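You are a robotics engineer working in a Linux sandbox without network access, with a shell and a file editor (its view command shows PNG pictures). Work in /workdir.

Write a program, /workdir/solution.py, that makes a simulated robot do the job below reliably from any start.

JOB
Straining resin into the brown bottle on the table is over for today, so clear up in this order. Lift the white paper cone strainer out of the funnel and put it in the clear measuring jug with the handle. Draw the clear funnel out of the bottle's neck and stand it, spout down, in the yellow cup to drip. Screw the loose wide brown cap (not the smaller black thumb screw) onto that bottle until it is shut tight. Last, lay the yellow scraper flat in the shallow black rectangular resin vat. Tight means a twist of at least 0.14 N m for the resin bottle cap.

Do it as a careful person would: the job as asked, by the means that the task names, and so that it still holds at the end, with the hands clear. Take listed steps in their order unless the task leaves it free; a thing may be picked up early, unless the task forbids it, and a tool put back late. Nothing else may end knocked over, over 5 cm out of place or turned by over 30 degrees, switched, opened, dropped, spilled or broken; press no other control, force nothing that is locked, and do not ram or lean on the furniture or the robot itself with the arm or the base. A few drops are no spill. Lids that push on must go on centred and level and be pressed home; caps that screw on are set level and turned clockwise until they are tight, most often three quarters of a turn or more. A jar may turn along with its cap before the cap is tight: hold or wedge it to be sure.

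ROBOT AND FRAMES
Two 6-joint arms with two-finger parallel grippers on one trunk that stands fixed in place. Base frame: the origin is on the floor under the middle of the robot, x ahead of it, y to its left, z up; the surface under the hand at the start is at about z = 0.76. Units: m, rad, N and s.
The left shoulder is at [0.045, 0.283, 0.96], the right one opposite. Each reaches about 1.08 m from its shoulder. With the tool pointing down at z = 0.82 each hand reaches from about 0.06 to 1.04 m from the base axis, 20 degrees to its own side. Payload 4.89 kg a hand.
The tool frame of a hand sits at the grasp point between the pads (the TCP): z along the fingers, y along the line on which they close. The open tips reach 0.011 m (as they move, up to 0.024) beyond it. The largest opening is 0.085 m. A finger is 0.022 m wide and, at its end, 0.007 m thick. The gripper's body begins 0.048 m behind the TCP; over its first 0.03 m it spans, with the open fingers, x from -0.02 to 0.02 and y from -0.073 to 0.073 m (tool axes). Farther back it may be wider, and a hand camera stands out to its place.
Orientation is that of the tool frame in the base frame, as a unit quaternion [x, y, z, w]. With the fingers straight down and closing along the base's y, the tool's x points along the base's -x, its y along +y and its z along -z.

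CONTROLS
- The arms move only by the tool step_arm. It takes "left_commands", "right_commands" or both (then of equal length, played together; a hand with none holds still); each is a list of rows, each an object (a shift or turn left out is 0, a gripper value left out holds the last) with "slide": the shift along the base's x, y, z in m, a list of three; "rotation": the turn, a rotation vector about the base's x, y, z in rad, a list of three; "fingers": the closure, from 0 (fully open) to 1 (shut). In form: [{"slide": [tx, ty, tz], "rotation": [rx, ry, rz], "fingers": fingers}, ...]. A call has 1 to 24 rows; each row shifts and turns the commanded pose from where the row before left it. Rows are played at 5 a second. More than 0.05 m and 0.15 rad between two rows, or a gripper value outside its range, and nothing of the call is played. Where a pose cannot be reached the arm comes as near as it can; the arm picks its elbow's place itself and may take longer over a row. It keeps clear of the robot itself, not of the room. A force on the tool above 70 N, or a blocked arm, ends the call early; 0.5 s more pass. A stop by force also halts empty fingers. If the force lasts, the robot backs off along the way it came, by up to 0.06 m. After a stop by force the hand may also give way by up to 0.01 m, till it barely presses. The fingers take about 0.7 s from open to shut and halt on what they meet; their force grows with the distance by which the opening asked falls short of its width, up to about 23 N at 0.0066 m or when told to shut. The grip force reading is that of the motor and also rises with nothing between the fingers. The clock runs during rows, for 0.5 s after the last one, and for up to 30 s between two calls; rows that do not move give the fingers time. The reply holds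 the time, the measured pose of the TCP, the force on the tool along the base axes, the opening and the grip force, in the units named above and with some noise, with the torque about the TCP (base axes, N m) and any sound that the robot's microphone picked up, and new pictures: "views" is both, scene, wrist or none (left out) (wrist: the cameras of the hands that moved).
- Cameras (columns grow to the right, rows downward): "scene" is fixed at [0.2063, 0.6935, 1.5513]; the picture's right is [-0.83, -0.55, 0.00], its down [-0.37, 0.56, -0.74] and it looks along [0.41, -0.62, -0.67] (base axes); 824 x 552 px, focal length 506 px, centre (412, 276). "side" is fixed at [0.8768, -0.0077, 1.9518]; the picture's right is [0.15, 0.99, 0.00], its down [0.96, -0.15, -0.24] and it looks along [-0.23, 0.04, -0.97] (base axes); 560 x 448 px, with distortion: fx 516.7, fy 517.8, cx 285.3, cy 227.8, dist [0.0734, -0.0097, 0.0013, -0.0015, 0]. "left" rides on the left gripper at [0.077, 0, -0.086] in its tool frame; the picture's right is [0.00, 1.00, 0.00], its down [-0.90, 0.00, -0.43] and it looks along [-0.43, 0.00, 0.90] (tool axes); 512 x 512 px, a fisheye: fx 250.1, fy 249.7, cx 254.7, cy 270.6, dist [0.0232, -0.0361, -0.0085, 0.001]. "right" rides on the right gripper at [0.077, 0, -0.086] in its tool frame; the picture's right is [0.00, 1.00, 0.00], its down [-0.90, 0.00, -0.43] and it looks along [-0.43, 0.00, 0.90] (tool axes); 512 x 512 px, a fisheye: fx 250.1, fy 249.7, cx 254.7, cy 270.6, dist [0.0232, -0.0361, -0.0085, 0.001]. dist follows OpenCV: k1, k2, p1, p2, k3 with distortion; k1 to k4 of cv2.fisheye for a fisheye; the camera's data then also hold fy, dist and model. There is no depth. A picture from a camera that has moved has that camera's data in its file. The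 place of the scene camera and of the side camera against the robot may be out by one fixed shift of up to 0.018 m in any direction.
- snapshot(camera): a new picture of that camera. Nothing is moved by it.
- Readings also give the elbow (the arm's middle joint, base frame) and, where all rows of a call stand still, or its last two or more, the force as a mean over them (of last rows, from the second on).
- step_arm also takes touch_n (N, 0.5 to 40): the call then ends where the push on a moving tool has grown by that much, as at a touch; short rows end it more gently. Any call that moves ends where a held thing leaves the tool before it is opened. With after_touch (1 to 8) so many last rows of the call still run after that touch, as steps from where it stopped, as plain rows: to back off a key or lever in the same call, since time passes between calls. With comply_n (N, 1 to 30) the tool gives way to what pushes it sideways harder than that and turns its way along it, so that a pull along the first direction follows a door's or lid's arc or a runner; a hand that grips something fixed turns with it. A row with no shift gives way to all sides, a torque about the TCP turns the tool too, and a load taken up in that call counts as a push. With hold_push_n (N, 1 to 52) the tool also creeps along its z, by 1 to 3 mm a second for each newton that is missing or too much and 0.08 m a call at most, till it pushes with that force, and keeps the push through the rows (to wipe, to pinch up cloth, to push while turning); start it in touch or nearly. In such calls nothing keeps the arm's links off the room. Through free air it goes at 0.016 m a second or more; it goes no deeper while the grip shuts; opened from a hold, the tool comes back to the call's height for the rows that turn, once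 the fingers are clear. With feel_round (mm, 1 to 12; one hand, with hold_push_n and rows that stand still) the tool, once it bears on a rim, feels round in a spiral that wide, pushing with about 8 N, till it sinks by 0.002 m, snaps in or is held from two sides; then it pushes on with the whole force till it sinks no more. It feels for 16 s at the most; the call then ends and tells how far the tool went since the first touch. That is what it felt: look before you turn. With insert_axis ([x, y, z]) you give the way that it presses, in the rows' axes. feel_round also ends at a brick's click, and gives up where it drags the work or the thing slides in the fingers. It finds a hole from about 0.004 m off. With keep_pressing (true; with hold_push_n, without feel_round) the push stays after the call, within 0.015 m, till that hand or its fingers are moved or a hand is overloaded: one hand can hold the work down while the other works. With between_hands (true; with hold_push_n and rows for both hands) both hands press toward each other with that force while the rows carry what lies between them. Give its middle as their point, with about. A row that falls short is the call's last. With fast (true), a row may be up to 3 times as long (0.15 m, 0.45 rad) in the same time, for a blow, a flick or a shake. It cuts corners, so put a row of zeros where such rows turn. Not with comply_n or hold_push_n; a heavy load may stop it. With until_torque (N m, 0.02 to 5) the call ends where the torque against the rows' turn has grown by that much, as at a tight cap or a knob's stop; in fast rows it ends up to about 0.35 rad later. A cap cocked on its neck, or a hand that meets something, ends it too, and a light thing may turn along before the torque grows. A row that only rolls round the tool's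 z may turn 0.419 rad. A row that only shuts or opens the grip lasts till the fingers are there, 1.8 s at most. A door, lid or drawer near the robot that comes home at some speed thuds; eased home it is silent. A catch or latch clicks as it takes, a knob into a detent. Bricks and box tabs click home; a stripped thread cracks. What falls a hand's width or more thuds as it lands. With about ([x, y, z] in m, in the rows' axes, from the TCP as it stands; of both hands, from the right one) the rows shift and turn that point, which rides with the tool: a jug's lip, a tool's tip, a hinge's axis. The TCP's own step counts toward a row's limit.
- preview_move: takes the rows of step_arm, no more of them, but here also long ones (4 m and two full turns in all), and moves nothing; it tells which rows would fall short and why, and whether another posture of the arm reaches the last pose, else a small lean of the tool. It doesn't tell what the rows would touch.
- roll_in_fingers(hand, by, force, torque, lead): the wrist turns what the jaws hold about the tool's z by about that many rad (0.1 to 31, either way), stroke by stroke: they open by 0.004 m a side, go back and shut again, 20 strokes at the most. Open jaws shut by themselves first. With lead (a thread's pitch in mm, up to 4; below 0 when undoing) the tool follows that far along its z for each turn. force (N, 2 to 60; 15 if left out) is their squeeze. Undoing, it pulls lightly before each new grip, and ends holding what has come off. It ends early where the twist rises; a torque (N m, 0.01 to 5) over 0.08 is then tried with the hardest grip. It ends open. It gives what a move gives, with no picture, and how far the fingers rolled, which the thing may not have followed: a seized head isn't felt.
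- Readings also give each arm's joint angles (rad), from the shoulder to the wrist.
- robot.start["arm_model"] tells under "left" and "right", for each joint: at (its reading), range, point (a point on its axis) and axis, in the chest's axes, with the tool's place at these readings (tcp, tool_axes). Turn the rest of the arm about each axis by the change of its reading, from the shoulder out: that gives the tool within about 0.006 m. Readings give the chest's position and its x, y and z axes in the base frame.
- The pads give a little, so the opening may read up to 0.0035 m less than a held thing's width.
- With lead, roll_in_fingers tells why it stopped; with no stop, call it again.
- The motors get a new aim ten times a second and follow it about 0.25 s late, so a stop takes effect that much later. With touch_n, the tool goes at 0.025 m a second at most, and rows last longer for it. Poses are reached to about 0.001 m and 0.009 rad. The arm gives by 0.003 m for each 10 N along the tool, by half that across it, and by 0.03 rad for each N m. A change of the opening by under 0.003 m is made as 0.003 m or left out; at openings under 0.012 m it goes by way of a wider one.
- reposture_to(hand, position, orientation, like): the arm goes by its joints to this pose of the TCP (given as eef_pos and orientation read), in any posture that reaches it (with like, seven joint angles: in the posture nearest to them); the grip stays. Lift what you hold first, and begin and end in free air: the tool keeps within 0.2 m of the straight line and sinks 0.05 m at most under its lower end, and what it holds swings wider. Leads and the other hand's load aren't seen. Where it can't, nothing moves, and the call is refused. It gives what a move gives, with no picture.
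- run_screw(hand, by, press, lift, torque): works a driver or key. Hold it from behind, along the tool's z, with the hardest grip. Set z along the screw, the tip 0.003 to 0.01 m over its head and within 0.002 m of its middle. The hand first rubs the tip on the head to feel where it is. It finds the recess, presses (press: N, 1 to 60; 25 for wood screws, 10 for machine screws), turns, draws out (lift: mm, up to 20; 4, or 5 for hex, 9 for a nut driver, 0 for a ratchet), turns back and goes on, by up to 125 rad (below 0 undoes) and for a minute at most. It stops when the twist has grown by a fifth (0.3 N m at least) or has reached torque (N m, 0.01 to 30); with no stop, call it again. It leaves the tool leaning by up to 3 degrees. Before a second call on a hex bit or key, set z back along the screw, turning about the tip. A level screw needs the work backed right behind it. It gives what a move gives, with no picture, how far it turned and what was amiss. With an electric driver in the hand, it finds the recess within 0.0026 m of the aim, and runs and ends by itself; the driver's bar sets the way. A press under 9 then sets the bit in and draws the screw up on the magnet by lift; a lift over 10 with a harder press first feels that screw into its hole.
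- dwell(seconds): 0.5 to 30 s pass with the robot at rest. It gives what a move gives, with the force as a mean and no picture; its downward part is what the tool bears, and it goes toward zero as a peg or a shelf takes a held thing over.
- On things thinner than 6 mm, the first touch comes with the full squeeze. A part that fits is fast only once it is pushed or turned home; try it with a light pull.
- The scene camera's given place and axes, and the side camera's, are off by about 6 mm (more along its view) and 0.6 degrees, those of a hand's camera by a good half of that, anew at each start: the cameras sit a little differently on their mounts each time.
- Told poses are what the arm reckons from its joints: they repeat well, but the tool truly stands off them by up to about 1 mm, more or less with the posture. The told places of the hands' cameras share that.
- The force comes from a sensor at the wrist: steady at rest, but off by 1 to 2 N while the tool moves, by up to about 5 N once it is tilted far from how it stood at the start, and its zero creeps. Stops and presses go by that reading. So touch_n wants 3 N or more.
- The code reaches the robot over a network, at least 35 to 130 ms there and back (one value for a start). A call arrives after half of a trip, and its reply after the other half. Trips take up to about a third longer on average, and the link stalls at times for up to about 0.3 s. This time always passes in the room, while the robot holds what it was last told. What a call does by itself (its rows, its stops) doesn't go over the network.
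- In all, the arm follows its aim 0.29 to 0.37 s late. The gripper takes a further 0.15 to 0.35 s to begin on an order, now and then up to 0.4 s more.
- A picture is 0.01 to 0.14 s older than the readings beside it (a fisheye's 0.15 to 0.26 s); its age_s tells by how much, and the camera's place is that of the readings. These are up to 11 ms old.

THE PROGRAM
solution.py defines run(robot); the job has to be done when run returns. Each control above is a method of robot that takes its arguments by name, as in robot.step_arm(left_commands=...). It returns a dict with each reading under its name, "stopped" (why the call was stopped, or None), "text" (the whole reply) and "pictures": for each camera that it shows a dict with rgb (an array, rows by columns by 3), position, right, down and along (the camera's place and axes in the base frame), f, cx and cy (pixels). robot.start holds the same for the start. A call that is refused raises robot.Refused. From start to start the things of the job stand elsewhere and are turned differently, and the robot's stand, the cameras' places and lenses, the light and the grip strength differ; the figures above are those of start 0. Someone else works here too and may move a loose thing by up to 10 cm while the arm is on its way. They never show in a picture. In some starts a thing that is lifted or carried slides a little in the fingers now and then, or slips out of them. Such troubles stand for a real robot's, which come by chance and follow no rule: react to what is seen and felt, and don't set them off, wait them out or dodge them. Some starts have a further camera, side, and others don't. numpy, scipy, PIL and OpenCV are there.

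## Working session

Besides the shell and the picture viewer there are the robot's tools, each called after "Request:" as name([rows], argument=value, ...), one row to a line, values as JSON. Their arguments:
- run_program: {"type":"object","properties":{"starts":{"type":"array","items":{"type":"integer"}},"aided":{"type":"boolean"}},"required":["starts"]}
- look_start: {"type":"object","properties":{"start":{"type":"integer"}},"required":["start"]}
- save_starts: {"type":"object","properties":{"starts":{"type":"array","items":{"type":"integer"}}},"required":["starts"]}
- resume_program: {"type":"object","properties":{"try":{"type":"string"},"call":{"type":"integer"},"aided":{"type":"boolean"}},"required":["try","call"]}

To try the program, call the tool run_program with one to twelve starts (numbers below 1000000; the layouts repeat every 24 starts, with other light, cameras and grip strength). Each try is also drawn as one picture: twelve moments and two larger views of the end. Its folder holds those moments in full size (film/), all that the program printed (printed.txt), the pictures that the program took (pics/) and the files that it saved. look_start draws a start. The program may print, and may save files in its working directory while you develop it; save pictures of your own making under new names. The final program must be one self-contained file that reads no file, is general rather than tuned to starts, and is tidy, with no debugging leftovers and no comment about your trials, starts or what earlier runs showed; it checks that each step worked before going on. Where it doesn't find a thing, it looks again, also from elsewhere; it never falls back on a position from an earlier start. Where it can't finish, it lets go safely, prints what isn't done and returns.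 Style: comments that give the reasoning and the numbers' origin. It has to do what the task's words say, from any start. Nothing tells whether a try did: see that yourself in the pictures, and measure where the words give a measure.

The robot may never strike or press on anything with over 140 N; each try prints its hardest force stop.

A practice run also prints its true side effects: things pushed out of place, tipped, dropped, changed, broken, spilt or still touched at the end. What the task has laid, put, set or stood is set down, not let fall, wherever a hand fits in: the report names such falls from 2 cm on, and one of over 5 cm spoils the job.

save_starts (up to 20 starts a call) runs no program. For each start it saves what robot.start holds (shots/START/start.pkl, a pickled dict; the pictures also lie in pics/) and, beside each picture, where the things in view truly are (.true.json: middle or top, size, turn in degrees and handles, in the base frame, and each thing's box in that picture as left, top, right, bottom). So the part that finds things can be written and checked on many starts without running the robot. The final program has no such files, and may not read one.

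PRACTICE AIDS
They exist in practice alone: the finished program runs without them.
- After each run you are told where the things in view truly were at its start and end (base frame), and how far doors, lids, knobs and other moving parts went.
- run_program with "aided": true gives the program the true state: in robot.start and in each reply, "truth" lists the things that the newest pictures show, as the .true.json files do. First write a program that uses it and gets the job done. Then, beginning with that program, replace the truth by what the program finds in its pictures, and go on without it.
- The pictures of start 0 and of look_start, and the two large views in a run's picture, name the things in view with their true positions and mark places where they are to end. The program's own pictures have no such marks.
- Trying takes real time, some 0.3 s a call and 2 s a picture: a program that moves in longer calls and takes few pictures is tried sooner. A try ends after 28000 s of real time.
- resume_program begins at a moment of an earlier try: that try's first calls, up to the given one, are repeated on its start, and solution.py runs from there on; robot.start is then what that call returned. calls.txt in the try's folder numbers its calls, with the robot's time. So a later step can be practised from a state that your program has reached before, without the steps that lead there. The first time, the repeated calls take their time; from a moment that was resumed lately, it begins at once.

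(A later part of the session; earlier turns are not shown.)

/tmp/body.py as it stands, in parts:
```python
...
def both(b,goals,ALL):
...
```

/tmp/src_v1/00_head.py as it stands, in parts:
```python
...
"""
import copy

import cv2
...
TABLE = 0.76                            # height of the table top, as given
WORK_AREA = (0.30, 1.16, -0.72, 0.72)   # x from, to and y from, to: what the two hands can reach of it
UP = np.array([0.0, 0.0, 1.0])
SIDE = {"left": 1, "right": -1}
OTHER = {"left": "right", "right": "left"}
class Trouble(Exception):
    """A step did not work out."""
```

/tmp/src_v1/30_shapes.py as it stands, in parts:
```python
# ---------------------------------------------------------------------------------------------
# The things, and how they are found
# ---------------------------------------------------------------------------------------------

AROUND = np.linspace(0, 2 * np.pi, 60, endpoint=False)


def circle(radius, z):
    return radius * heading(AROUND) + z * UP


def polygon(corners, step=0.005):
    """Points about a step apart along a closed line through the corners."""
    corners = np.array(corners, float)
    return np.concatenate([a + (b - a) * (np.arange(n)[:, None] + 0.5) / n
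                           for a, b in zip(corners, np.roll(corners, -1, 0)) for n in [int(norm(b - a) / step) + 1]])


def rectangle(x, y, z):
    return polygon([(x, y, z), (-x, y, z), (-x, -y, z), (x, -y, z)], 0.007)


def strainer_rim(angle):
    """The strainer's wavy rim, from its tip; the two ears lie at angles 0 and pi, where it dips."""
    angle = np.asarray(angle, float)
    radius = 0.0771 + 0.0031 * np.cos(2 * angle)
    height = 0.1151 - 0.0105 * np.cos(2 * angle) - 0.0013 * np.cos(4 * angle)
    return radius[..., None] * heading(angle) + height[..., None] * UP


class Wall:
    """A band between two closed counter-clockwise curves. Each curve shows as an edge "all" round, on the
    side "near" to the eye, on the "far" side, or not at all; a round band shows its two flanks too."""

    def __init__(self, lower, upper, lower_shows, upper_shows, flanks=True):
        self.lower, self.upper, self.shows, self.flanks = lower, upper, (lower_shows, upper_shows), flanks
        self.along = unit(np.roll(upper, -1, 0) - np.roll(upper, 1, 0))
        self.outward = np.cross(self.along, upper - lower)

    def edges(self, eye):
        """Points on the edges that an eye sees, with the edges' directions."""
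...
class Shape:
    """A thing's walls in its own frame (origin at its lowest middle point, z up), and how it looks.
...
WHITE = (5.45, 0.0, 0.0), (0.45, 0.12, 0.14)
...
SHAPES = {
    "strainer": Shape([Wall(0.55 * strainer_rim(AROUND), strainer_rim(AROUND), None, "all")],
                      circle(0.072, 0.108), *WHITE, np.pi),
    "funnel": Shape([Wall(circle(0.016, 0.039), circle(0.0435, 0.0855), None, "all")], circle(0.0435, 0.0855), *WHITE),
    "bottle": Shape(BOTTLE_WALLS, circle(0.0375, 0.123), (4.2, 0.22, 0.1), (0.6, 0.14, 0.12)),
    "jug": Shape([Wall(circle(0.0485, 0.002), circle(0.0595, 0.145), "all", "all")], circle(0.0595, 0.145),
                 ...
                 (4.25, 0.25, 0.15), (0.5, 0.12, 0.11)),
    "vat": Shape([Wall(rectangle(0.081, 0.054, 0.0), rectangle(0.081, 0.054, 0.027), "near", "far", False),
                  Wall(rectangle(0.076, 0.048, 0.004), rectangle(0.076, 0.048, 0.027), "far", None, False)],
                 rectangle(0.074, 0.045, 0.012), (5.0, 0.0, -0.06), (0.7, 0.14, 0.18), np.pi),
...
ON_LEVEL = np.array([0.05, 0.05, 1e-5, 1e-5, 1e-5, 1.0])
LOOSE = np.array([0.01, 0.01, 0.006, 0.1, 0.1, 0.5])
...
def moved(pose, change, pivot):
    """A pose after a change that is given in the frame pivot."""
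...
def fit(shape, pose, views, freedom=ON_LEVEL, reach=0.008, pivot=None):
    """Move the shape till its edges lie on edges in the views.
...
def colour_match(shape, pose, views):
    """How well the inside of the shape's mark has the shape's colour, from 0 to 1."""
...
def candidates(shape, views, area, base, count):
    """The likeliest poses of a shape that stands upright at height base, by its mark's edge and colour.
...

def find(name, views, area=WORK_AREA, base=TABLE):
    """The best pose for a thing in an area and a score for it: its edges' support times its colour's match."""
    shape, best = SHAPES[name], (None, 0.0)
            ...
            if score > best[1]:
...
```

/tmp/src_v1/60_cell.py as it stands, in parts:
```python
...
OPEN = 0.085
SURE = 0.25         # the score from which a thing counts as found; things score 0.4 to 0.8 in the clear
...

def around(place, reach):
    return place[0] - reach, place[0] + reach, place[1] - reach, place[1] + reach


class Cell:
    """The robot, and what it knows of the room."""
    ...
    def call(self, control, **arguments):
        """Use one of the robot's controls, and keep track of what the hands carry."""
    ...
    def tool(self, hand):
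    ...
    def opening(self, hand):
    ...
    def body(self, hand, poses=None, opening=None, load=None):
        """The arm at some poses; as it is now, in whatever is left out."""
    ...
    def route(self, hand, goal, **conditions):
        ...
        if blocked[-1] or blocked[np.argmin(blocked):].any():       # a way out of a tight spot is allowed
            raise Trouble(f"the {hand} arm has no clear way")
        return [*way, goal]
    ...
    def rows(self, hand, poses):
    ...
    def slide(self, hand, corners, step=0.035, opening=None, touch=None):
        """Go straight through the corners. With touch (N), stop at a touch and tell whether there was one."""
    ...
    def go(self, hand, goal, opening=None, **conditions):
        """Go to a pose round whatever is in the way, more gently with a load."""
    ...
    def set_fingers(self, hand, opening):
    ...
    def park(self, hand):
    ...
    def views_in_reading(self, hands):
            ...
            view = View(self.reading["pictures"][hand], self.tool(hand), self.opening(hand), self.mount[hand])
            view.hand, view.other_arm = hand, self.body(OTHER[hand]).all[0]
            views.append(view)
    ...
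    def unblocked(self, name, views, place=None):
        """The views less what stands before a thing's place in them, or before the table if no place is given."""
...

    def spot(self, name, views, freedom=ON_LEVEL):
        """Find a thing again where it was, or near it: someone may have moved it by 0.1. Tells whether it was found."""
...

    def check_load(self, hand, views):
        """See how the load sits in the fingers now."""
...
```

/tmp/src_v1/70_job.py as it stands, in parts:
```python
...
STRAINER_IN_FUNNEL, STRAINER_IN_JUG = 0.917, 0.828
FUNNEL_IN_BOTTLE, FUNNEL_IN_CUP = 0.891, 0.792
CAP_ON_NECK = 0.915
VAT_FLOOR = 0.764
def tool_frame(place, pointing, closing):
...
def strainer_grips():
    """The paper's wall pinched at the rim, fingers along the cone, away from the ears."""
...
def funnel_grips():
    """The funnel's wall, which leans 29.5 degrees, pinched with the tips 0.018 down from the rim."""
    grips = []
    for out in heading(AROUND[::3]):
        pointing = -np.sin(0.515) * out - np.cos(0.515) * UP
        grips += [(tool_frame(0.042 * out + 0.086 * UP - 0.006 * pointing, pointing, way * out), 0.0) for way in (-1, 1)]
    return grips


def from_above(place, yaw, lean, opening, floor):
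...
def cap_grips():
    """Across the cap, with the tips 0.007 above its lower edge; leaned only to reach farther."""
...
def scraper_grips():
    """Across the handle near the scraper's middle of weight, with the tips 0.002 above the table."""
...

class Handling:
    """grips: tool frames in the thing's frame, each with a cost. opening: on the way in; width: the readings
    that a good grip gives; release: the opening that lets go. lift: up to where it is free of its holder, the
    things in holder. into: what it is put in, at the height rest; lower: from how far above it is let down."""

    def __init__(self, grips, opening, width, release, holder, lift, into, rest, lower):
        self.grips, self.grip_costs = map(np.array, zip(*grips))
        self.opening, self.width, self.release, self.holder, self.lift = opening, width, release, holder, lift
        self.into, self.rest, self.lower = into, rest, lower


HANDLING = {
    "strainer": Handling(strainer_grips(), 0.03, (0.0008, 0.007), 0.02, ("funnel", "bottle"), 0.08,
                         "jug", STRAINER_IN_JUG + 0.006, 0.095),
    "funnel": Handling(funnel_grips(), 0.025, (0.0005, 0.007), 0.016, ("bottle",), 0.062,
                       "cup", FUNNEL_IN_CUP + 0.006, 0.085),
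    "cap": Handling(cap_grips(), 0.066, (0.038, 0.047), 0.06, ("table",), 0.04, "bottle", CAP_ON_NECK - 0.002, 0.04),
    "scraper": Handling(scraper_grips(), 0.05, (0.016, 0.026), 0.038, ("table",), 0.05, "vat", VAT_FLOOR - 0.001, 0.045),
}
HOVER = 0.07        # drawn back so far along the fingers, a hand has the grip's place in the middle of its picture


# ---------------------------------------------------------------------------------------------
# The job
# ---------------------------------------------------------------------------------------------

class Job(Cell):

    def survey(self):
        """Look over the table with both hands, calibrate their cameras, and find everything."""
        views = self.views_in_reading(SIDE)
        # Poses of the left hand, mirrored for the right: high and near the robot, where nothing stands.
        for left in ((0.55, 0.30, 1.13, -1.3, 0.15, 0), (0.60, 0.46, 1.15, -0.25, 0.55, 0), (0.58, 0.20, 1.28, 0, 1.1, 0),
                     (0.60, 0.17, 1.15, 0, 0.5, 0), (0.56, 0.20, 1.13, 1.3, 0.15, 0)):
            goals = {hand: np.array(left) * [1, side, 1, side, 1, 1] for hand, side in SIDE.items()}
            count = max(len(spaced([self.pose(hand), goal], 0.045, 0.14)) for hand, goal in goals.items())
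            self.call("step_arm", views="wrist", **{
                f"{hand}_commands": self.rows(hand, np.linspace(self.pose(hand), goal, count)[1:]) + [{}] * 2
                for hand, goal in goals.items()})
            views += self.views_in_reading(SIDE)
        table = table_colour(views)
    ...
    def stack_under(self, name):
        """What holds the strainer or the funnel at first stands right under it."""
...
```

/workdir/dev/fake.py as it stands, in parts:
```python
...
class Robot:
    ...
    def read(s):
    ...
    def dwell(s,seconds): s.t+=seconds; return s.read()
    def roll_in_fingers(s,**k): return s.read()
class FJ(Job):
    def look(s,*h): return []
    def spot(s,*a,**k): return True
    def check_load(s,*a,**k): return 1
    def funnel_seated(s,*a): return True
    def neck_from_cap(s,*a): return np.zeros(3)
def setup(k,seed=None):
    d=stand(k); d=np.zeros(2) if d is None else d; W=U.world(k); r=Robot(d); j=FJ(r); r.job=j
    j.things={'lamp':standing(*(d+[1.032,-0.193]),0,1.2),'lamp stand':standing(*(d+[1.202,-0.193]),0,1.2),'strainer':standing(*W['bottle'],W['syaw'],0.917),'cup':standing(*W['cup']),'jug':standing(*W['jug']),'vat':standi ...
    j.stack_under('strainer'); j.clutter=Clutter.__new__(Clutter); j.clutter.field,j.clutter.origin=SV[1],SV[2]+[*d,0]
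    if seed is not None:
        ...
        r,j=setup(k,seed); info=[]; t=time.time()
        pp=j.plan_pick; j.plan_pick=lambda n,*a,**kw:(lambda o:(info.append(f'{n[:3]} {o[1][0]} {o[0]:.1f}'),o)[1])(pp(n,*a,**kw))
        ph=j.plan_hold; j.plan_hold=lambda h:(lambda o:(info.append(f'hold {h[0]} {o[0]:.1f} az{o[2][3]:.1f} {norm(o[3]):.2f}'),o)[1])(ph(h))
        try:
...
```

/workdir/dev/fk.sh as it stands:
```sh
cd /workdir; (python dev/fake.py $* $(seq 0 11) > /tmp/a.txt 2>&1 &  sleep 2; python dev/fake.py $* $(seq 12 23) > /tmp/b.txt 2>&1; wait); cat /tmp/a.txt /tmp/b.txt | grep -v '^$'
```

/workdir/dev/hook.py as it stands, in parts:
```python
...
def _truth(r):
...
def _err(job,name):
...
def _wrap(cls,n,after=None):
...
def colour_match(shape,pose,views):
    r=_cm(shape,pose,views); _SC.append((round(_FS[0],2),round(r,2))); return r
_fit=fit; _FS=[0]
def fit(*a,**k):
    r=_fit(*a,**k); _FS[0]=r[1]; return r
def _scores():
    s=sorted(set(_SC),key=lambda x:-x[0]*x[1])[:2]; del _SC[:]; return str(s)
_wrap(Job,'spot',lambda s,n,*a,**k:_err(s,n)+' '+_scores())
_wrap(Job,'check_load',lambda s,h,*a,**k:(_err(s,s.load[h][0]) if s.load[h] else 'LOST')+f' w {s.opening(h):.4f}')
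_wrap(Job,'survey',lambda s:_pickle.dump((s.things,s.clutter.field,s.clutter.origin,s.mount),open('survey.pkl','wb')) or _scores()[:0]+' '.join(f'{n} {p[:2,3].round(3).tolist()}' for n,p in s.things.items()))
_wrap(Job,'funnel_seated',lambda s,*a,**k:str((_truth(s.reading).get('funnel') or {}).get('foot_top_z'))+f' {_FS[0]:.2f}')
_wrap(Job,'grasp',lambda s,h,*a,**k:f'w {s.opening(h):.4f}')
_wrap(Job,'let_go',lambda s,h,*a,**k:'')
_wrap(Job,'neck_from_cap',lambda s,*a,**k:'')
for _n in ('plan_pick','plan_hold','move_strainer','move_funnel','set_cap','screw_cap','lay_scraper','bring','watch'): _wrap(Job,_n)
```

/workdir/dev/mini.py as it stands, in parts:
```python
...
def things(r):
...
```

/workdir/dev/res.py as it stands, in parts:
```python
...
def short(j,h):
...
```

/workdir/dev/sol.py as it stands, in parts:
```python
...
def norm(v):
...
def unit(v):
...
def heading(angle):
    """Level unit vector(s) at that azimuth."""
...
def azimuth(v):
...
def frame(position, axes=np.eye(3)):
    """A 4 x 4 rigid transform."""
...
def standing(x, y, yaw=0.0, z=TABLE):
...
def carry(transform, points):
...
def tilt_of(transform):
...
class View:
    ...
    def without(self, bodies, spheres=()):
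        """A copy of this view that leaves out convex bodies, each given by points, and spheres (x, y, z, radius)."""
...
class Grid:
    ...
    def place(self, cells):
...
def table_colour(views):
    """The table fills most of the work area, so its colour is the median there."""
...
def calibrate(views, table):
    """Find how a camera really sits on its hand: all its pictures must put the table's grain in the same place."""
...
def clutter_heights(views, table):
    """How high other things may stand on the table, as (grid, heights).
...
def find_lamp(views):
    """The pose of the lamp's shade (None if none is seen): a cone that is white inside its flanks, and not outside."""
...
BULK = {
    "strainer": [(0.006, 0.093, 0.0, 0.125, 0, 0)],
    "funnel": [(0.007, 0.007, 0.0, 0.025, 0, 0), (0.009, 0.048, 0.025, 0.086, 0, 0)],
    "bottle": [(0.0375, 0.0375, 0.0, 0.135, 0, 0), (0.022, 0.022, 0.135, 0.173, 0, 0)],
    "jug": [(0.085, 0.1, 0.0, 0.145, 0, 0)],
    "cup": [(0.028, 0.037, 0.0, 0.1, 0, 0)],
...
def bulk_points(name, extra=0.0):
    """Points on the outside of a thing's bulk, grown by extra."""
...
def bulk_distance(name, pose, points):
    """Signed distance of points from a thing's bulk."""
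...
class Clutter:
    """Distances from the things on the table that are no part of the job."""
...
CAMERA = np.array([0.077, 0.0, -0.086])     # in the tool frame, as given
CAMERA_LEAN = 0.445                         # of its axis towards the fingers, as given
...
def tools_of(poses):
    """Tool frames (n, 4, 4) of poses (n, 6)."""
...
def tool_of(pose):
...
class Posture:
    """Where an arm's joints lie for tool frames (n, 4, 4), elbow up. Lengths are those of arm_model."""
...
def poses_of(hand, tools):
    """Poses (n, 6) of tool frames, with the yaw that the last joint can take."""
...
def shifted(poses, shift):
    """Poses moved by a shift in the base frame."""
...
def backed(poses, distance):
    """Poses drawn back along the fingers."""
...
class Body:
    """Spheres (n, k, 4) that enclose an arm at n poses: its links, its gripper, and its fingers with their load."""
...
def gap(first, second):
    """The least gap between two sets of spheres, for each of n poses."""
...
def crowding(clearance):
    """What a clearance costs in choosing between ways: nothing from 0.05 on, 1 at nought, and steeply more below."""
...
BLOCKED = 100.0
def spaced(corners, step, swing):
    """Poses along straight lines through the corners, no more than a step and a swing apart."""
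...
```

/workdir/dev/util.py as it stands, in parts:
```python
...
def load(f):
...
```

```bash
cd /workdir; cat > dev/ed.py <<'E'
def sub(f,a,b):
    f='/workdir/src/'+f if not f.startswith(('/','dev')) else f
    s=open(f).read(); assert s.count(a)==1,(f,a,s.count(a)); open(f,'w').write(s.replace(a,b))
def between(f,a,b,new):
    f='/workdir/src/'+f if not f.startswith(('/','dev')) else f
    s=open(f).read(); i=s.index(a); k=s.index(b,i) if b else len(s); open(f,'w').write(s[:i]+new+s[k:])
E
python - <<'E'
exec(open('/workdir/dev/ed.py').read())
sub('30_shapes.py','''    "funnel": Shape([Wall(circle(0.016, 0.039), circle(0.0435, 0.0855), None, "all")], circle(0.0435, 0.0855), *WHITE),''',
'''    "funnel": Shape([Wall(circle(0.016, 0.039), circle(0.042, 0.083), None, None),
                     Wall(circle(0.0453, 0.082), circle(0.0453, 0.0855), "near", "far", False)],
                    circle(0.0445, 0.0855), *WHITE),''')
sub('30_shapes.py','''Wall(rectangle(0.081, 0.054, 0.0), rectangle(0.081, 0.054, 0.027), "near", "far", False),''','''Wall(rectangle(0.082, 0.054, 0.0), rectangle(0.082, 0.054, 0.026), "near", "far", False),''')
sub('30_shapes.py','''rectangle(0.076, 0.048, 0.027), "far", None, False)''','''rectangle(0.076, 0.048, 0.026), "far", "near", False)''')
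sub('00_head.py','''    """A step did not work out."""
''','''    """A step did not work out."""


class NoWay(Trouble):
    """A move was not begun, since no clear way was found for it."""
''')
sub('60_cell.py','raise Trouble(f"the {hand} arm has no clear way")','raise NoWay(f"the {hand} arm has no clear way")')
sub('60_cell.py','view.hand, view.other_arm = hand, self.body(OTHER[hand]).all[0]','view.hand, view.other_arm = hand, self.body(OTHER[hand], load=()).all[0]')
between('60_cell.py','    def spot(self','    def check_load','''    def pile(self, name):
        """The things that stand in or on one another with this one, itself among them, from the bottom up."""
        held = [load[0] for load in self.load.values() if load]
        near = [other for other, pose in self.things.items() if other in SHAPES and other not in held
                and norm(pose[:2, 3] - self.things[name][:2, 3]) < 0.025]
        return sorted({name, *near}, key=lambda other: self.things[other][2, 3])

    def note(self, name, pose):
        """Keep a thing's new pose. If it has been moved, so has the rest of its pile."""
        shift = (pose - self.things[name])[:3, 3] * [1, 1, 0]
        for other in self.pile(name) if norm(shift) > 0.015 else []:
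            self.things[other] = frame(shift) @ self.things[other]
        self.things[name] = pose

    def spot(self, name, views, far=0.115):
        """Find a thing again where it was, or as far from there as someone may have moved it. Tells whether it was."""
        shape, old = SHAPES[name], self.things[name]
        freedom = LOOSE if old[2, 3] > TABLE + 0.002 else ON_LEVEL
        views = self.unblocked(name, views, old)
        pose, support = fit(shape, old, views, freedom)
        score = support * colour_match(shape, pose, views)
        other, other_score = find(name, views, old[2, 3], old[:2, 3], far)
        if other_score > 1.15 * score:
            yaw = azimuth(old[:3, 0]) - azimuth(other[:3, 0])      # of the yaws that look alike, take the nearest
            pose = other @ standing(0, 0, np.round(yaw / shape.period) * shape.period if shape.period else yaw, 0)
            pose, score = fit(shape, pose, views, freedom)[0], other_score
        if score > SURE:
            self.note(name, pose)
        return score > SURE

''')
sub('60_cell.py','''def around(place, reach):
    return place[0] - reach, place[0] + reach, place[1] - reach, place[1] + reach


''','')
between('30_shapes.py','def find(name',None,'''def find(name, views, base=TABLE, near=(0.0, 0.0), far=np.inf):
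    """The best pose for a thing no farther than far from a place, and a score: its edges' support times its colour's match."""
    shape, best = SHAPES[name], (None, 0.0)
    reach = far + norm(shape.mark[:, :2]).max() + 0.02
    area = np.clip(np.repeat(near, 2) + [-reach, reach] * 2, *np.repeat(np.reshape(WORK_AREA, (2, 2)).T, 2, 1))
    for guess in candidates(shape, views, area, base, 4):
        for yaw in np.arange(4) * np.pi / 4 if name == "strainer" else [0]:
            pose, support = fit(shape, guess @ standing(0, 0, yaw, 0), views)
            score = support * colour_match(shape, pose, views)
            if score > best[1] and norm(pose[:2, 3] - near) < far:
                best = pose, score
    return best


''')
sub('30_shapes.py','np.repeat(near, 2) + [-reach, reach] * 2','np.repeat(near, 2) + np.array([-reach, reach] * 2)')
sub('70_job.py','''    """The funnel's wall, which leans 29.5 degrees, pinched with the tips 0.018 down from the rim."""
    grips = []
    for out in heading(AROUND[::3]):
        pointing = -np.sin(0.515) * out - np.cos(0.515) * UP
        grips += [(tool_frame(0.042 * out + 0.086 * UP - 0.006 * pointing, pointing, way * out), 0.0) for way in (-1, 1)]
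    return grips''','''    """The funnel's wall, which leans 29.5 degrees, pinched with the tips 0.018 down from the rim.
    Its hanging tab lies under one of the strainer's ears, along x, so grips there cost more."""
    grips = []
    for out in heading(AROUND[::3]):
        pointing = -np.sin(0.515) * out - np.cos(0.515) * UP
        grips += [(tool_frame(0.042 * out + 0.086 * UP - 0.006 * pointing, pointing, way * out), 3.0 * (abs(out[0]) > 0.7))
                  for way in (-1, 1)]
    return grips''')
between('70_job.py','class Handling:',None,'''class Handling:
    """How a thing is taken and put.

    grips: tool frames in the thing's frame, each with a cost. opening: of the fingers on the way in.
    width: the readings that a good grip gives. release: the opening that lets go.
    into: what it is put in, where it rests at the height rest; the hand aims for rest + short.
    play: how well it must be lined up. dip: how steeply the other hand best looks down at that.
    """

    def __init__(self, grips, opening, width, release, into, rest, short, play, dip):
        self.grips, self.grip_costs = map(np.array, zip(*grips))
        self.opening, self.width, self.release = opening, width, release
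        self.into, self.rest, self.short, self.play, self.dip = into, rest, short, play, dip


# The two cones are let go just short of home, where they would wedge; the cap and the scraper go on till they touch.
HANDLING = {
    "strainer": Handling(strainer_grips(), 0.03, (0.0008, 0.007), 0.02, "jug", STRAINER_IN_JUG, 0.006, 0.006, 0.45),
    "funnel": Handling(funnel_grips(), 0.025, (0.0008, 0.007), 0.016, "cup", FUNNEL_IN_CUP, 0.006, 0.004, 0.45),
    "cap": Handling(cap_grips(), 0.066, (0.038, 0.047), 0.06, "bottle", CAP_ON_NECK, -0.002, 0.0008, 0.15),
    "scraper": Handling(scraper_grips(), 0.05, (0.016, 0.026), 0.038, "vat", VAT_FLOOR, -0.001, 0.0015, 0.6),
}
BOTTLE_WIDTH = 0.069, 0.079
HOVER = 0.07        # drawn back so far along the fingers, a hand has the grip's place in the middle of its picture


# ---------------------------------------------------------------------------------------------
# Taking and putting
# ---------------------------------------------------------------------------------------------

class Hands(Cell):

    def __init__(self, robot):
        super().__init__(robot)
        self.misses = []        # (name, grip) of grips that have failed

    def holds(self, hand):
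        name = self.load[hand][0]
        narrowest, widest = BOTTLE_WIDTH if name == "bottle" else HANDLING[name].width
        return narrowest < self.opening(hand) < widest

    def clear_of(self, others, bottom):
        """How far to lift a thing whose lowest point is at the height bottom, to be well clear of the others."""
        tops = [self.things[other][2, 3] + BULK[other][-1][3] for other in others]
        return max(max(tops, default=TABLE) + 0.02 - bottom, 0.04)

    def places(self, name):
        """The poses in which a thing may be put down."""
        how = HANDLING[name]
        container = self.things[how.into]
        yaws = azimuth(container[:3, 0]) + (np.array([0, np.pi]) if name == "scraper" else AROUND[::3])
        return np.array([standing(*container[:2, 3], yaw, how.rest + how.short) for yaw in yaws])

    def placing_costs(self, hand, name, hold):
        """The hand's poses for putting a thing down at each of its places, and their costs with the way in and out."""
        how = HANDLING[name]
        poses = poses_of(hand, self.places(name) @ np.linalg.inv(hold))
        way_in = np.r_[poses, shifted(poses, self.clear_of([how.into], how.rest) * UP)]
        costs = np.r_[self.cost(hand, way_in, how.release, (name, hold), (how.into, "table"), parked=True),
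                      self.cost(hand, backed(poses, HOVER), how.release, (), absent=(name,), parked=True)]
        return poses, costs.reshape(3, -1).sum(0)

    def plan_pick(self, name):
        """(cost, hand, grip) that leave most room, both at the thing and where it is to go."""
        how, pile, picks, best = HANDLING[name], self.pile(name), [], (np.inf, None, None)
        lift = self.clear_of(pile[:-1], self.things[name][2, 3])
        grip_costs = how.grip_costs + sum(2.0 * (abs(how.grips - grip)[:, :3, 3].max(1) < 0.025)
                                          * (abs(how.grips[:, :3, 1] @ grip[:3, 1]) > 0.85)
                                          for missed, grip in self.misses if missed == name)
        for hand in SIDE:
            poses = poses_of(hand, self.things[name] @ how.grips)
            keys = np.r_[poses, backed(poses, HOVER), shifted(poses, lift * UP)]
            costs = self.cost(hand, keys, how.opening, (), (*pile, "table"), parked=True).reshape(3, -1).sum(0)
            costs += grip_costs + 0.1 * abs(poses[:, 3] - Posture(hand, tools_of(poses)).plane)
            picks += zip(costs, [hand] * len(costs), how.grips, poses[:, 3])
        for cost, hand, grip, yaw in sorted(picks, key=lambda pick: pick[0]):
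            if cost >= min(best[0], BLOCKED):
                break
            goals, later = self.placing_costs(hand, name, np.linalg.inv(grip))
            cost += (later + 0.1 * abs(goals[:, 3] - yaw)).min()
            if cost < best[0]:
                best = cost, hand, grip
        return best

    def grip(self, hand, name, grip, opening):
        """Take hold of a thing, with a fresh look before each stage of the way in. False if it has been moved."""
        planned = self.things[name] @ grip
        self.park(OTHER[hand])
        self.go(hand, backed(poses_of(hand, planned)[0], HOVER), opening)
        for now, then in ((HOVER, HOVER / 2), (HOVER / 2, 0)):
            if not self.spot(name, self.look(hand)):
                raise Trouble(f"the {name} is not where it was")
            seen = self.things[name] @ grip
            if abs(seen - planned)[:3, 3].max() > 0.012 or abs(seen - planned)[:3, :3].max() > 0.2:
                self.draw_back(hand, HOVER - now)
                return False
            pose = poses_of(hand, seen)[0]
            self.slide(hand, [backed(pose, now - 0.005), backed(pose, then)], 0.01, touch=3.5)
            if norm(self.pose(hand)[:3] - backed(pose, then)[:3]) > 0.004:
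                self.misses.append((name, grip))
                raise Trouble(f"the fingers met something on the way to the {name}")
        self.set_fingers(hand, 0)
        self.load[hand] = name, np.linalg.inv(self.tool(hand)) @ self.things[name]
        if not self.holds(hand):
            self.load[hand] = None
            self.set_fingers(hand, opening)
            self.misses.append((name, grip))
            raise Trouble(f"the fingers missed the {name}")
        return True

    def take(self, name):
        """Grip a thing with the hand that suits best, and return that hand."""
        for _ in range(4):
            cost, hand, grip = self.plan_pick(name)
            if cost >= BLOCKED:
                raise Trouble(f"no hand can get at the {name}")
            if self.grip(hand, name, grip, HANDLING[name].opening):
                return hand
        raise Trouble(f"the {name} does not stay in place")

    def lift(self, hand, height, step=0.012):
        self.slide(hand, [shifted(self.pose(hand), height * UP)], step)

    def lift_clear(self, hand):
        """Lift the load straight out of whatever it is in or on."""
        name = self.load[hand][0]
        points = carry(self.things[name], bulk_points(name))
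        under = [other for other, pose in self.things.items() if other in SHAPES and other != name
                 and bulk_distance(other, pose, np.r_[points, [self.things[name][:3, 3]]]).min() < 0.01]
        if under or points[:, 2].min() < TABLE + 0.02:
            self.lift(hand, self.clear_of(under, points[:, 2].min()))

    def draw_back(self, hand, distance=HOVER):
        if distance:
            self.slide(hand, [backed(self.pose(hand), distance)], 0.015)

    def watch(self, hand, target, dip, busy):
        """Have a hand look at a place from the side: clear of the other arm at the poses busy, and across the
        line on which that arm's camera looks. Where there is no room for that, it looks on from where it is."""
        way, distance, steeper = (np.ravel(a) for a in np.meshgrid(np.radians(np.arange(-135, 136, 15)),
                                                                  (0.22, 0.29, 0.38, 0.5, 0.7), (0, 0.2, 0.4)))
        slope = dip + steeper
        poses = np.c_[np.zeros((len(way), 3)), way, np.maximum(np.pi / 2 - slope - CAMERA_LEAN - 0.15, 0), 0 * way]
        sight = np.cos(slope)[:, None] * heading(way) - np.sin(slope)[:, None] * UP
        poses[:, :3] = target - distance[:, None] * sight - tools_of(poses)[:, :3, :3] @ CAMERA
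        line = np.linspace(target - 0.07 * sight, target - distance[:, None] * sight, 12, axis=1)
        others = self.body(OTHER[hand], np.array(busy)).all.reshape(1, -1, 4)
        hidden = gap(np.dstack([line, np.zeros(line.shape[:2])]), others) < 0.015
        for name, pose in self.things.items():
            if norm(pose[:2, 3] - target[:2]) > 0.025:
                hidden |= bulk_distance(name, pose, line).min(1) < 0.015
        costs = self.cost(hand, poses, OPEN, parked=True) + crowding(gap(self.body(hand, poses, OPEN).all, others) - 0.02)
        costs += 5 * hidden + 3 * distance + 2 * steeper
        costs += 2 * np.cos(way - azimuth(target - carry(tool_of(busy[0]), CAMERA))) ** 4
        for k in np.argsort(costs)[:3]:
            if costs[k] < BLOCKED:
                with contextlib.suppress(NoWay):
                    return self.go(hand, poses[k], OPEN)

    def line_up(self, name, into, views):
        """A level shift that betters how a held thing and its container were seen to lie to each other.

        Only what lies across each line of sight is used: there a thing's two flanks give its middle,
        and the camera's own errors are the same for both things.
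        """
        lines, offsets = list(0.15 * np.eye(3)), [0.0] * 3      # a weak pull towards no shift
        freedom = np.array([0.005, 0.005, 0.002, 1e-5, 1e-5, 1e-5])
        for view in views:
            shifts = []
            for thing in (name, into):
                old = self.things[thing]
                pose, support = fit(SHAPES[thing], old, self.unblocked(thing, [view], old), freedom, 0.006)
                shifts += [(pose - old)[:3, 3]] * (support > 0.3)
            if len(shifts) == 2:
                lines.append(unit(np.cross(self.things[into][:3, 3] - view.eye, UP)))
                offsets.append(lines[-1] @ (shifts[1] - shifts[0]))
        return np.linalg.lstsq(lines, offsets, rcond=None)[0]

    def aim(self, hand, choice):
        """The pose for putting the load down at one of its places, from new pictures of both."""
        name = self.load[hand][0]
        into, views = HANDLING[name].into, self.look(*SIDE)
        if not self.holds(hand):
            raise Trouble(f"the {name} has slipped out of the fingers")
        self.check_load(hand, views)
        if not self.spot(into, views):
            raise Trouble(f"the {into} is not where it was")
        pose = poses_of(hand, self.places(name)[choice] @ np.linalg.inv(self.load[hand][1]))[0]
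        return shifted(pose, self.line_up(name, into, views))

    def bring(self, hand, height):
        """Carry the load to a height above its place and line it up. Returns which place, and the pose for it."""
        name, goal = self.load[hand][0], None
        how = HANDLING[name]
        for _ in range(8):
            if goal is None:
                poses, costs = self.placing_costs(hand, name, self.load[hand][1])
                choice = np.argmin(costs + 0.1 * abs(poses[:, 3] - self.pose(hand)[3]))
                if costs[choice] >= BLOCKED:
                    raise Trouble(f"the {name} can't be brought to the {how.into}")
                goal = poses[choice]
                if norm(shifted(goal, height * UP) - self.pose(hand)) > 0.03:
                    self.park(OTHER[hand])
                    self.go(hand, shifted(goal, height * UP))
                self.watch(OTHER[hand], self.things[how.into][:3, 3] + BULK[how.into][-1][3] * UP, how.dip,
                           [self.pose(hand), goal, backed(goal, HOVER)])
            goal = self.aim(hand, choice)
            off = goal - self.pose(hand)
            if norm(off[:2]) > 0.02 or norm(off[3:]) > 0.25:
                goal = None
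                continue
            self.slide(hand, [shifted(goal, height * UP)], 0.01)
            if norm(off[:2]) < how.play:
                break
        if goal is None:
            raise Trouble(f"the {how.into} does not stay in place")
        return choice, goal

    def put(self, hand):
        """Let the load down into its place in two stages, looking after each, and let go only once it is there."""
        name = self.load[hand][0]
        how = HANDLING[name]
        height = self.clear_of([how.into], how.rest)
        for attempt in range(6):
            choice, goal = self.bring(hand, height)
            goal[:2] += self.random.normal(size=2) * 0.0005 * attempt       # not the same miss again
            for stage in (height / 2 + 0.005, 0):
                touched = self.slide(hand, [shifted(goal, stage * UP)], 0.005, touch=3)
                # On the container's rim it stays 0.013 or more too high.
                if self.pose(hand)[2] > goal[2] + stage + 0.008 or norm((self.aim(hand, choice) - goal)[:2]) > 0.012:
                    break
            else:
                if touched and how.short > 0:
                    self.lift(hand, 0.004)
                self.load[hand] = None
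                self.set_fingers(hand, how.release)
                self.things[name] = standing(*self.things[how.into][:2, 3], azimuth(self.things[name][:3, 0]), how.rest)
                self.draw_back(hand)
                return
            self.lift(hand, goal[2] + height - self.pose(hand)[2])
        raise Trouble(f"the {name} does not go into the {how.into}")

    def in_place(self, name):
        """Whether a thing was last seen resting properly in its container."""
        how, pose = HANDLING[name], self.things[name]
        cone = name in ("strainer", "funnel")       # these may lean in their holders
        return (norm(pose[:2, 3] - self.things[how.into][:2, 3]) < 0.025
                and abs(pose[2, 3] - how.rest) < (0.015 if cone else 0.005) and tilt_of(pose) < (0.35 if cone else 0.1))


''')
open('/workdir/src/80_steps.py','w').write('''# ---------------------------------------------------------------------------------------------
# The job
# ---------------------------------------------------------------------------------------------

# Poses of the left hand for looking over the table, mirrored for the right: high and near the robot, where
# nothing stands, and turned all ways, which is what calibrates the cameras.
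TOUR = np.array([(0.55, 0.30, 1.13, -1.3, 0.15, 0), (0.60, 0.46, 1.15, -0.25, 0.55, 0), (0.58, 0.20, 1.28, 0, 1.1, 0),
                 (0.60, 0.17, 1.15, 0, 0.5, 0), (0.56, 0.20, 1.13, 1.3, 0.15, 0)])


class Job(Hands):

    def tour(self, hands):
        """Pictures of the whole table from the given hands."""
        views = []
        for left in TOUR:
            goals = {hand: left * [1, SIDE[hand], 1, SIDE[hand], 1, 1] for hand in hands}
            count = max(len(spaced([self.pose(hand), goal], 0.045, 0.14)) for hand, goal in goals.items())
            self.call("step_arm", views="wrist", **{
                f"{hand}_commands": self.rows(hand, np.linspace(self.pose(hand), goal, count)[1:]) + [{}] * 2
                for hand, goal in goals.items()})
            views += self.views_in_reading(hands)
        return views

    def survey(self):
        """Look over the table with both hands, calibrate their cameras, and find everything."""
        views = self.views_in_reading(SIDE) + self.tour(SIDE)
        table = table_colour(views)
        for hand in SIDE:
            self.mount[hand] = calibrate([view for view in views if view.hand == hand], table)
        lamp = find_lamp(views)
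        if lamp is not None:
            self.things.update({"lamp": lamp, "lamp stand": lamp @ frame([0.17, 0, 0])})
        for name in ("strainer", "cup", "jug", "vat", "scraper", "cap"):        # tall things first: they hide others
            pose, score = find(name, self.unblocked(name, views), STRAINER_IN_FUNNEL if name == "strainer" else TABLE)
            if score < SURE:
                raise Trouble(f"the {name} was not found")
            self.things[name] = pose
            if name == "strainer":      # it hides what holds it
                self.things["funnel"] = frame((FUNNEL_IN_BOTTLE - STRAINER_IN_FUNNEL) * UP) @ pose
                self.things["bottle"] = standing(*pose[:2, 3])
        known = [carry(pose, bulk_points(name, 0.008)) for name, pose in self.things.items() if name in SHAPES]
        self.clutter = Clutter(*clutter_heights([view.without(known) for view in views], table))

    def recover(self):
        """After trouble: get both hands clear, and look for everything again."""
        for hand in SIDE:
            if self.load[hand] and not self.holds(hand):
                self.load[hand] = None
        for hand in SIDE:
            if self.load[hand]:
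                self.lift_clear(hand)
            else:
                here, back = self.cost(hand, np.array([self.pose(hand), backed(self.pose(hand), HOVER)]))
                if back < here:
                    self.draw_back(hand)
        for hand in SIDE:
            self.park(hand)
        views = self.look(*SIDE)
        for name in {self.pile(name)[-1] for name in SHAPES} - {load[0] for load in self.load.values() if load}:
            self.spot(name, views)

    # --- strainer, funnel, scraper, and the cap as far as the neck

    def move(self, name):
        """Take a thing and put it in its container, going on from wherever that was left off."""
        hand = next((hand for hand, load in self.load.items() if load and load[0] == name), None)
        if hand is None:
            if self.in_place(name):
                return
            in_funnel = name == "strainer" and "funnel" in self.pile(name)
            hand = self.take(name)
            if in_funnel:
                self.part_from_funnel(hand)
            self.lift_clear(hand)
        self.check_load(hand, self.look(hand))
        self.put(hand)
        if not (self.spot(name, self.look(*SIDE)) and self.in_place(name)):
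            raise Trouble(f"the {name} does not rest properly in the {HANDLING[name].into}")

    def funnel_seated(self, views):
        """Whether the funnel's outline fits better in the bottle's neck than hanging from the lifted strainer."""
        x, y = self.things["bottle"][:2, 3]
        cone = carry(self.things["strainer"], np.r_[[np.zeros(3)], strainer_rim(AROUND)])
        views = [view.without([cone]) for view in views]
        freedom = np.array([0.005, 0.005, 0.001, 0.1, 0.1, 1])
        seated, *hanging = (fit(SHAPES["funnel"], standing(x, y, 0, FUNNEL_IN_BOTTLE + rise), views, freedom)[1]
                            for rise in (0, 0.014, 0.019, 0.024))
        return seated > 1.2 * max(hanging)

    def part_from_funnel(self, hand):
        """Wet paper clings. Lift it only so far that the funnel's spout stays in the neck, till the funnel is back down."""
        pose = self.pose(hand)
        self.watch(OTHER[hand], self.things["bottle"][:3, 3] + 0.2 * UP, 0.2, [pose, shifted(pose, 0.08 * UP)])
        self.lift(hand, 0.026, 0.006)
        for _ in range(10):
            self.call("dwell", seconds=5)
            if self.funnel_seated(self.look(OTHER[hand])):
                return
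            self.call("step_arm", **{f"{hand}_commands": [{"slide": [0, 0, way * 0.012]} for way in (-1, 1) * 3]})
        raise Trouble("the funnel clings to the strainer")

    # --- screwing the cap

    def screwing_poses(self, hand, spots):
        """The hand upright on the cap over spots (n, 3), from one end of its last joint's travel to the other."""
        poses = np.zeros((len(spots), 6))
        poses[:, :2], poses[:, 2] = spots[:, :2], CAP_ON_NECK + 0.029
        poses[:, 3] = Posture(hand, tools_of(poses)).plane
        return poses[:, None] + np.linspace(2.75, -2.75, 9)[:, None] * np.eye(6)[3]

    def plan_hold(self, hand):
        """How a hand best holds the bottle for the other to screw: (cost, hand, grip, a shift to a roomier spot)."""
        bottle, other, absent = self.things["bottle"], OTHER[hand], ("bottle", "cap")
        shifts = np.array([np.zeros(3)] + [far * way for far in (0.04, 0.08, 0.12, 0.16, 0.21) for way in heading(AROUND[::3])])
        screwing = self.screwing_poses(other, bottle[:3, 3] + shifts)
        costs = self.cost(other, np.r_[screwing, shifted(screwing, 0.04 * UP)].reshape(-1, 6), 0.06, absent=absent, parked=True)
        spot_costs = 2 * costs.reshape(2, len(shifts), -1).max((0, 2)) + 5 * norm(shifts) + 0.5 * shifts.any(1)
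        grips = np.array([[*(bottle[:2, 3] - 0.004 * heading(way)[:2]), z, way, np.pi / 2 - pitch, 0.0]
                          for way in np.radians(np.arange(-120, 121, 8)) for z, pitch in ((0.85, 0.45), (0.862, 0.3))])
        way_in = self.cost(hand, np.r_[grips, backed(grips, 0.035), backed(grips, HOVER)], OPEN, absent=absent, parked=True)
        way_in, options = way_in.reshape(3, -1).sum(0), []
        spots = np.argsort(spot_costs)[:30]
        screwers = self.body(other, screwing[spots].reshape(-1, 6), 0.06).all.reshape(len(spots), -1, 4)
        for j in np.argsort(way_in)[:14]:
            paths = np.linspace(np.tile(grips[j], (len(spots), 1)), shifted(grips[j], shifts[spots]), 7, axis=1)
            grip = np.linalg.inv(bottle) @ tool_of(grips[j])
            costs = self.cost(hand, paths.reshape(-1, 6), 0.075, ("bottle", np.linalg.inv(grip)), ("table",), absent, True)
            costs = 2 * costs.reshape(len(spots), -1).max(1)
            costs += 2 * crowding(gap(Body(hand, paths[:, -1], 0.075).all, screwers) - 0.01) + spot_costs[spots]
            options.append((way_in[j] + costs.min(), hand, grip, shifts[spots[costs.argmin()]]))
        return min(options, key=lambda option: option[0])

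    def shift_bottle(self, hand, goal):
        """Move the held bottle, just off the table, with its cap."""
        if norm(goal[:3] - self.pose(hand)[:3]) > 0.01:
            cap = self.things.pop("cap")
            try:
                self.slide(hand, [shifted(self.pose(hand), 0.004 * UP), shifted(goal, 0.004 * UP), goal], 0.01)
            finally:
                self.things["cap"] = standing(*self.things["bottle"][:2, 3], 0, cap[2, 3])

    def close_bottle(self):
        """Set the cap on the neck. Then one hand holds the bottle, where there is room, and the other screws."""
        self.move("cap")
        for _ in range(4):
            cost, holder, grip, shift = min(map(self.plan_hold, SIDE), key=lambda option: option[0])
            if cost >= BLOCKED:
                raise Trouble("there is no room to hold the bottle")
            if self.grip(holder, "bottle", grip, OPEN):
                break
        else:
            raise Trouble("the bottle does not stay in place")
        home = self.pose(holder)
        try:
            self.shift_bottle(holder, shifted(home, shift))
            self.screw(OTHER[holder])
        finally:
            self.park(OTHER[holder])
            self.shift_bottle(holder, home)
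            self.load[holder] = None
            self.set_fingers(holder, OPEN)
            self.draw_back(holder)

    def screw(self, hand):
        pose = self.screwing_poses(hand, self.things["bottle"][None, :3, 3])[0, 4]
        self.go(hand, shifted(pose, 0.04 * UP), 0.06)
        if not self.spot("cap", self.look(hand), 0.03):
            raise Trouble("the cap is not on the bottle")
        pose[:2] = self.things["cap"][:2, 3]
        self.slide(hand, [shifted(pose, 0.035 * UP), pose], 0.01)
        reply = self.call("roll_in_fingers", hand=hand, by=14, force=20, torque=0.25, lead=4)
        self.lift(hand, 0.04, 0.02)
        if "torque asked" not in str(reply["stopped"]):
            raise Trouble("the cap does not tighten")


def run(robot):
    job = Job(robot)
    steps = [("put the strainer in the jug", lambda: job.move("strainer")),
             ("stand the funnel in the cup", lambda: job.move("funnel")),
             ("screw the cap onto the bottle", job.close_bottle),
             ("lay the scraper in the vat", lambda: job.move("scraper"))]
    try:
        job.survey()
        while steps:
            for attempt in range(4):
                try:
                    steps[0][1]()
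                    break
                except Trouble:
                    if attempt == 3:
                        raise
                    job.recover()
            steps.pop(0)
        for hand in SIDE:
            job.park(hand)
    except Trouble as trouble:
        print("Not done:", trouble)
''')
sub('00_head.py','import copy\n','import contextlib\nimport copy\n')
between('dev/hook.py',"_wrap(Job,'spot'",None,'''_wrap(Job,'spot',lambda s,n,*a,**k:_err(s,n)+' '+_scores())
_wrap(Job,'check_load',lambda s,h,*a,**k:(_err(s,s.load[h][0]) if s.load[h] else 'LOST')+f' w {s.opening(h):.4f}')
_wrap(Job,'survey',lambda s:_pickle.dump((s.things,s.clutter.field,s.clutter.origin,s.mount),open('survey.pkl','wb')) or _scores()[:0]+' '.join(f'{n} {p[:2,3].round(3).tolist()}' for n,p in s.things.items()))
_wrap(Job,'funnel_seated',lambda s,*a,**k:str((_truth(s.reading).get('funnel') or {}).get('foot_top_z'))+f' {np.round(_FS[-4:],2)}')
_wrap(Job,'grip',lambda s,h,*a,**k:f'w {s.opening(h):.4f}')
_wrap(Job,'line_up',lambda s,*a,**k:f'{np.round(_FS[-4:],2)}')
for _n in ('plan_pick','plan_hold','move','put','close_bottle','bring','watch','recover','screw','find_dropped'): _wrap(Job,_n)
''')
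sub('dev/hook.py','r=_fit(*a,**k); _FS[0]=r[1]; return r','r=_fit(*a,**k); _FS.append(r[1]); return r')
sub('dev/hook.py','round(_FS[0],2)','round(_FS[-1],2)')
between('dev/fake.py','class FJ(Job):','def setup','''class FJ(Job):
    def look(s,*h): return []
    def spot(s,*a,**k): return True
    def check_load(s,*a,**k): return 1
    def funnel_seated(s,*a): return True
    def move_strainer(s): s.move('strainer')
    def move_funnel(s): s.move('funnel')
    def lay_scraper(s): s.move('scraper')
    def clear_hands(s): [s.park(h) for h in SIDE]
''')
sub('dev/fake.py',"    j.stack_under('strainer'); ","    j.things['funnel']=standing(*W['bottle'],W['syaw'],0.891); j.things['bottle']=standing(*W['bottle']); ")
sub('dev/fake.py',"'set_cap','screw_cap',","'close_bottle',")
sub('dev/fake.py',"def roll_in_fingers(s,**k): return s.read()","def roll_in_fingers(s,**k): return {**s.read(),'stopped':'torque asked','fingers rolled':7.8,'text':'fingers rolled: 7.8'}")
sub('dev/fake.py',"f'hold {h[0]} {o[0]:.1f} az{o[2][3]:.1f} {norm(o[3]):.2f}'","f'h{h[0]} {o[0]:.1f}/{norm(o[3]):.2f}'")
sub('dev/fake.py',"f'{n[:3]} {o[1][0]} {o[0]:.1f}'","f'{n[:3]} {str(o[1])[0]} {o[0]:.1f}'")
E
sh dev/fk.sh 2>&1 | cut -c1-220 | head -40
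```

```text
0  str l 0.2 fun l 0.0 cap r 1.1 hl 3.3/0.08 hr 3.4/0.04 scr r 0.3 | arm:-0 | 181s cpu3
1  str l 0.1 fun l 0.0 cap r 0.5 hl 9.0/0.04 hr 5.1/0.00 scr r 0.3 | arm:-1 | 163s cpu3
2  str r 0.2 fun l 0.1 cap r 0.1 hl 6.0/0.04 hr 5.5/0.00 scr r 0.1 | arm:-1 jug:12 | 153s cpu3
3  str l 0.1 fun l 0.0 cap r 1.0 hl 13.9/0.08 hr 5.2/0.00 scr r 0.5 | arm:-1 | 163s cpu3
4  str l 0.2 fun r 0.1 cap r 1.1 hl 2.7/0.00 hr 4.5/0.00 scr r 0.3 | arm:1 | 166s cpu3
5  str l 0.1 fun l 0.3 cap r 0.5 hl 13.0/0.04 hr 5.6/0.04 scr r 0.2 | arm:-1 | 162s cpu3
6  str l 0.1 fun l 0.1 cap r 1.8 hl 647.7/0.12 hr 4.5/0.12 scr r 0.3 | arm:-1 jug:29 | 166s cpu3
7  str r 0.3 fun r 0.1 cap r 1.8 hl 622.8/0.12 hr 7.3/0.21 scr l 0.1 | lamp:27 arm:1 | 173s cpu3
8 ? str l 0.1 fun l 0.0 cap r 0.2 hl 4.7/0.00 hr 5.6/0.04 scr r 0.2 | arm:0 | 169s cpu3
9 ? str l 0.2 fun r 0.1 cap r 0.1 hl 2.8/0.00 hr 2.6/0.00 scr r 0.3 | lamp:27 arm:-1 | 161s cpu3
10 ? str l 0.2 fun r 0.1 cap r 1.1 hl 11.3/0.08 hr 3.9/0.04 scr r 1.5 | arm:-1 | 173s cpu3
11  str l 0.1 fun l 0.1 cap r 1.6 hl 6.3/0.04 hr 9.1/0.04 scr r 0.6 | lamp:29 arm:-0 jug:29 | 174s cpu3
12 ? str l 0.1 fun l 0.0 cap r 0.5 hl 2.9/0.04 hr 4.6/0.00 scr r 0.2 | arm:-0 | 170s cpu3
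13 ? str l 0.1 fun l 0.0 cap r 1.3 hl 14.6/0.12 hr 3.8/0.00 scr r 0.2 | arm:-1 | 155s cpu3
14  str l 0.1 fun l 0.0 cap r 0.1 hl 7.2/0.00 hr 3.3/0.00 scr r 0.1 | lamp:23 arm:-0 | 147s cpu3
15  str l 0.1 fun l 0.0 cap r 1.0 hl 2.3/0.00 hr 2.9/0.00 scr r 1.1 | arm:1 | 174s cpu3
16  str l 0.2 fun r 0.1 cap r 1.6 hl 324.0/0.12 hr 10.0/0.16 scr r 1.7 | tub:24 spray:23 lamp:23 arm:0 | 181s cpu3
17 ? str l 0.1 fun l 0.0 cap r 0.1 hl 2.3/0.00 hr 2.3/0.00 scr r 1.5 | tub:-7 spray:1 arm:-1 | 166s cpu3
18 ? str l 0.2 fun l 0.1 cap r 1.1 hl 4.7/0.08 hr 3.7/0.04 scr r 0.4 | arm:-1 | 174s cpu3
19 ? str l 0.1 fun r 0.0 cap r 1.1 hl 2.5/0.00 hr 5.4/0.04 scr r 0.2 | lamp:29 arm:-1 | 178s cpu3
20  str l 0.1 fun r 0.1 cap r 0.1 hl 7.8/0.00 hr 6.5/0.04 scr r 0.3 | arm:-1 | 161s cpu3
21  str l 0.1 fun l 0.0 cap r 0.5 hl 7.0/0.00 hr 2.6/0.00 scr r 0.5 | lamp:28 arm:0 | 170s cpu3
22 ? str l 0.1 fun l 0.0 cap r 0.4 hl 10.4/0.04 hr 2.4/0.00 scr r 0.2 | lamp:27 arm:-1 | 157s cpu3
23 ? str l 0.1 fun l 0.0 cap r 0.7 hl 12.1/0.08 hr 2.3/0.00 scr r 0.4 | arm:-1 | 162s cpu3
```

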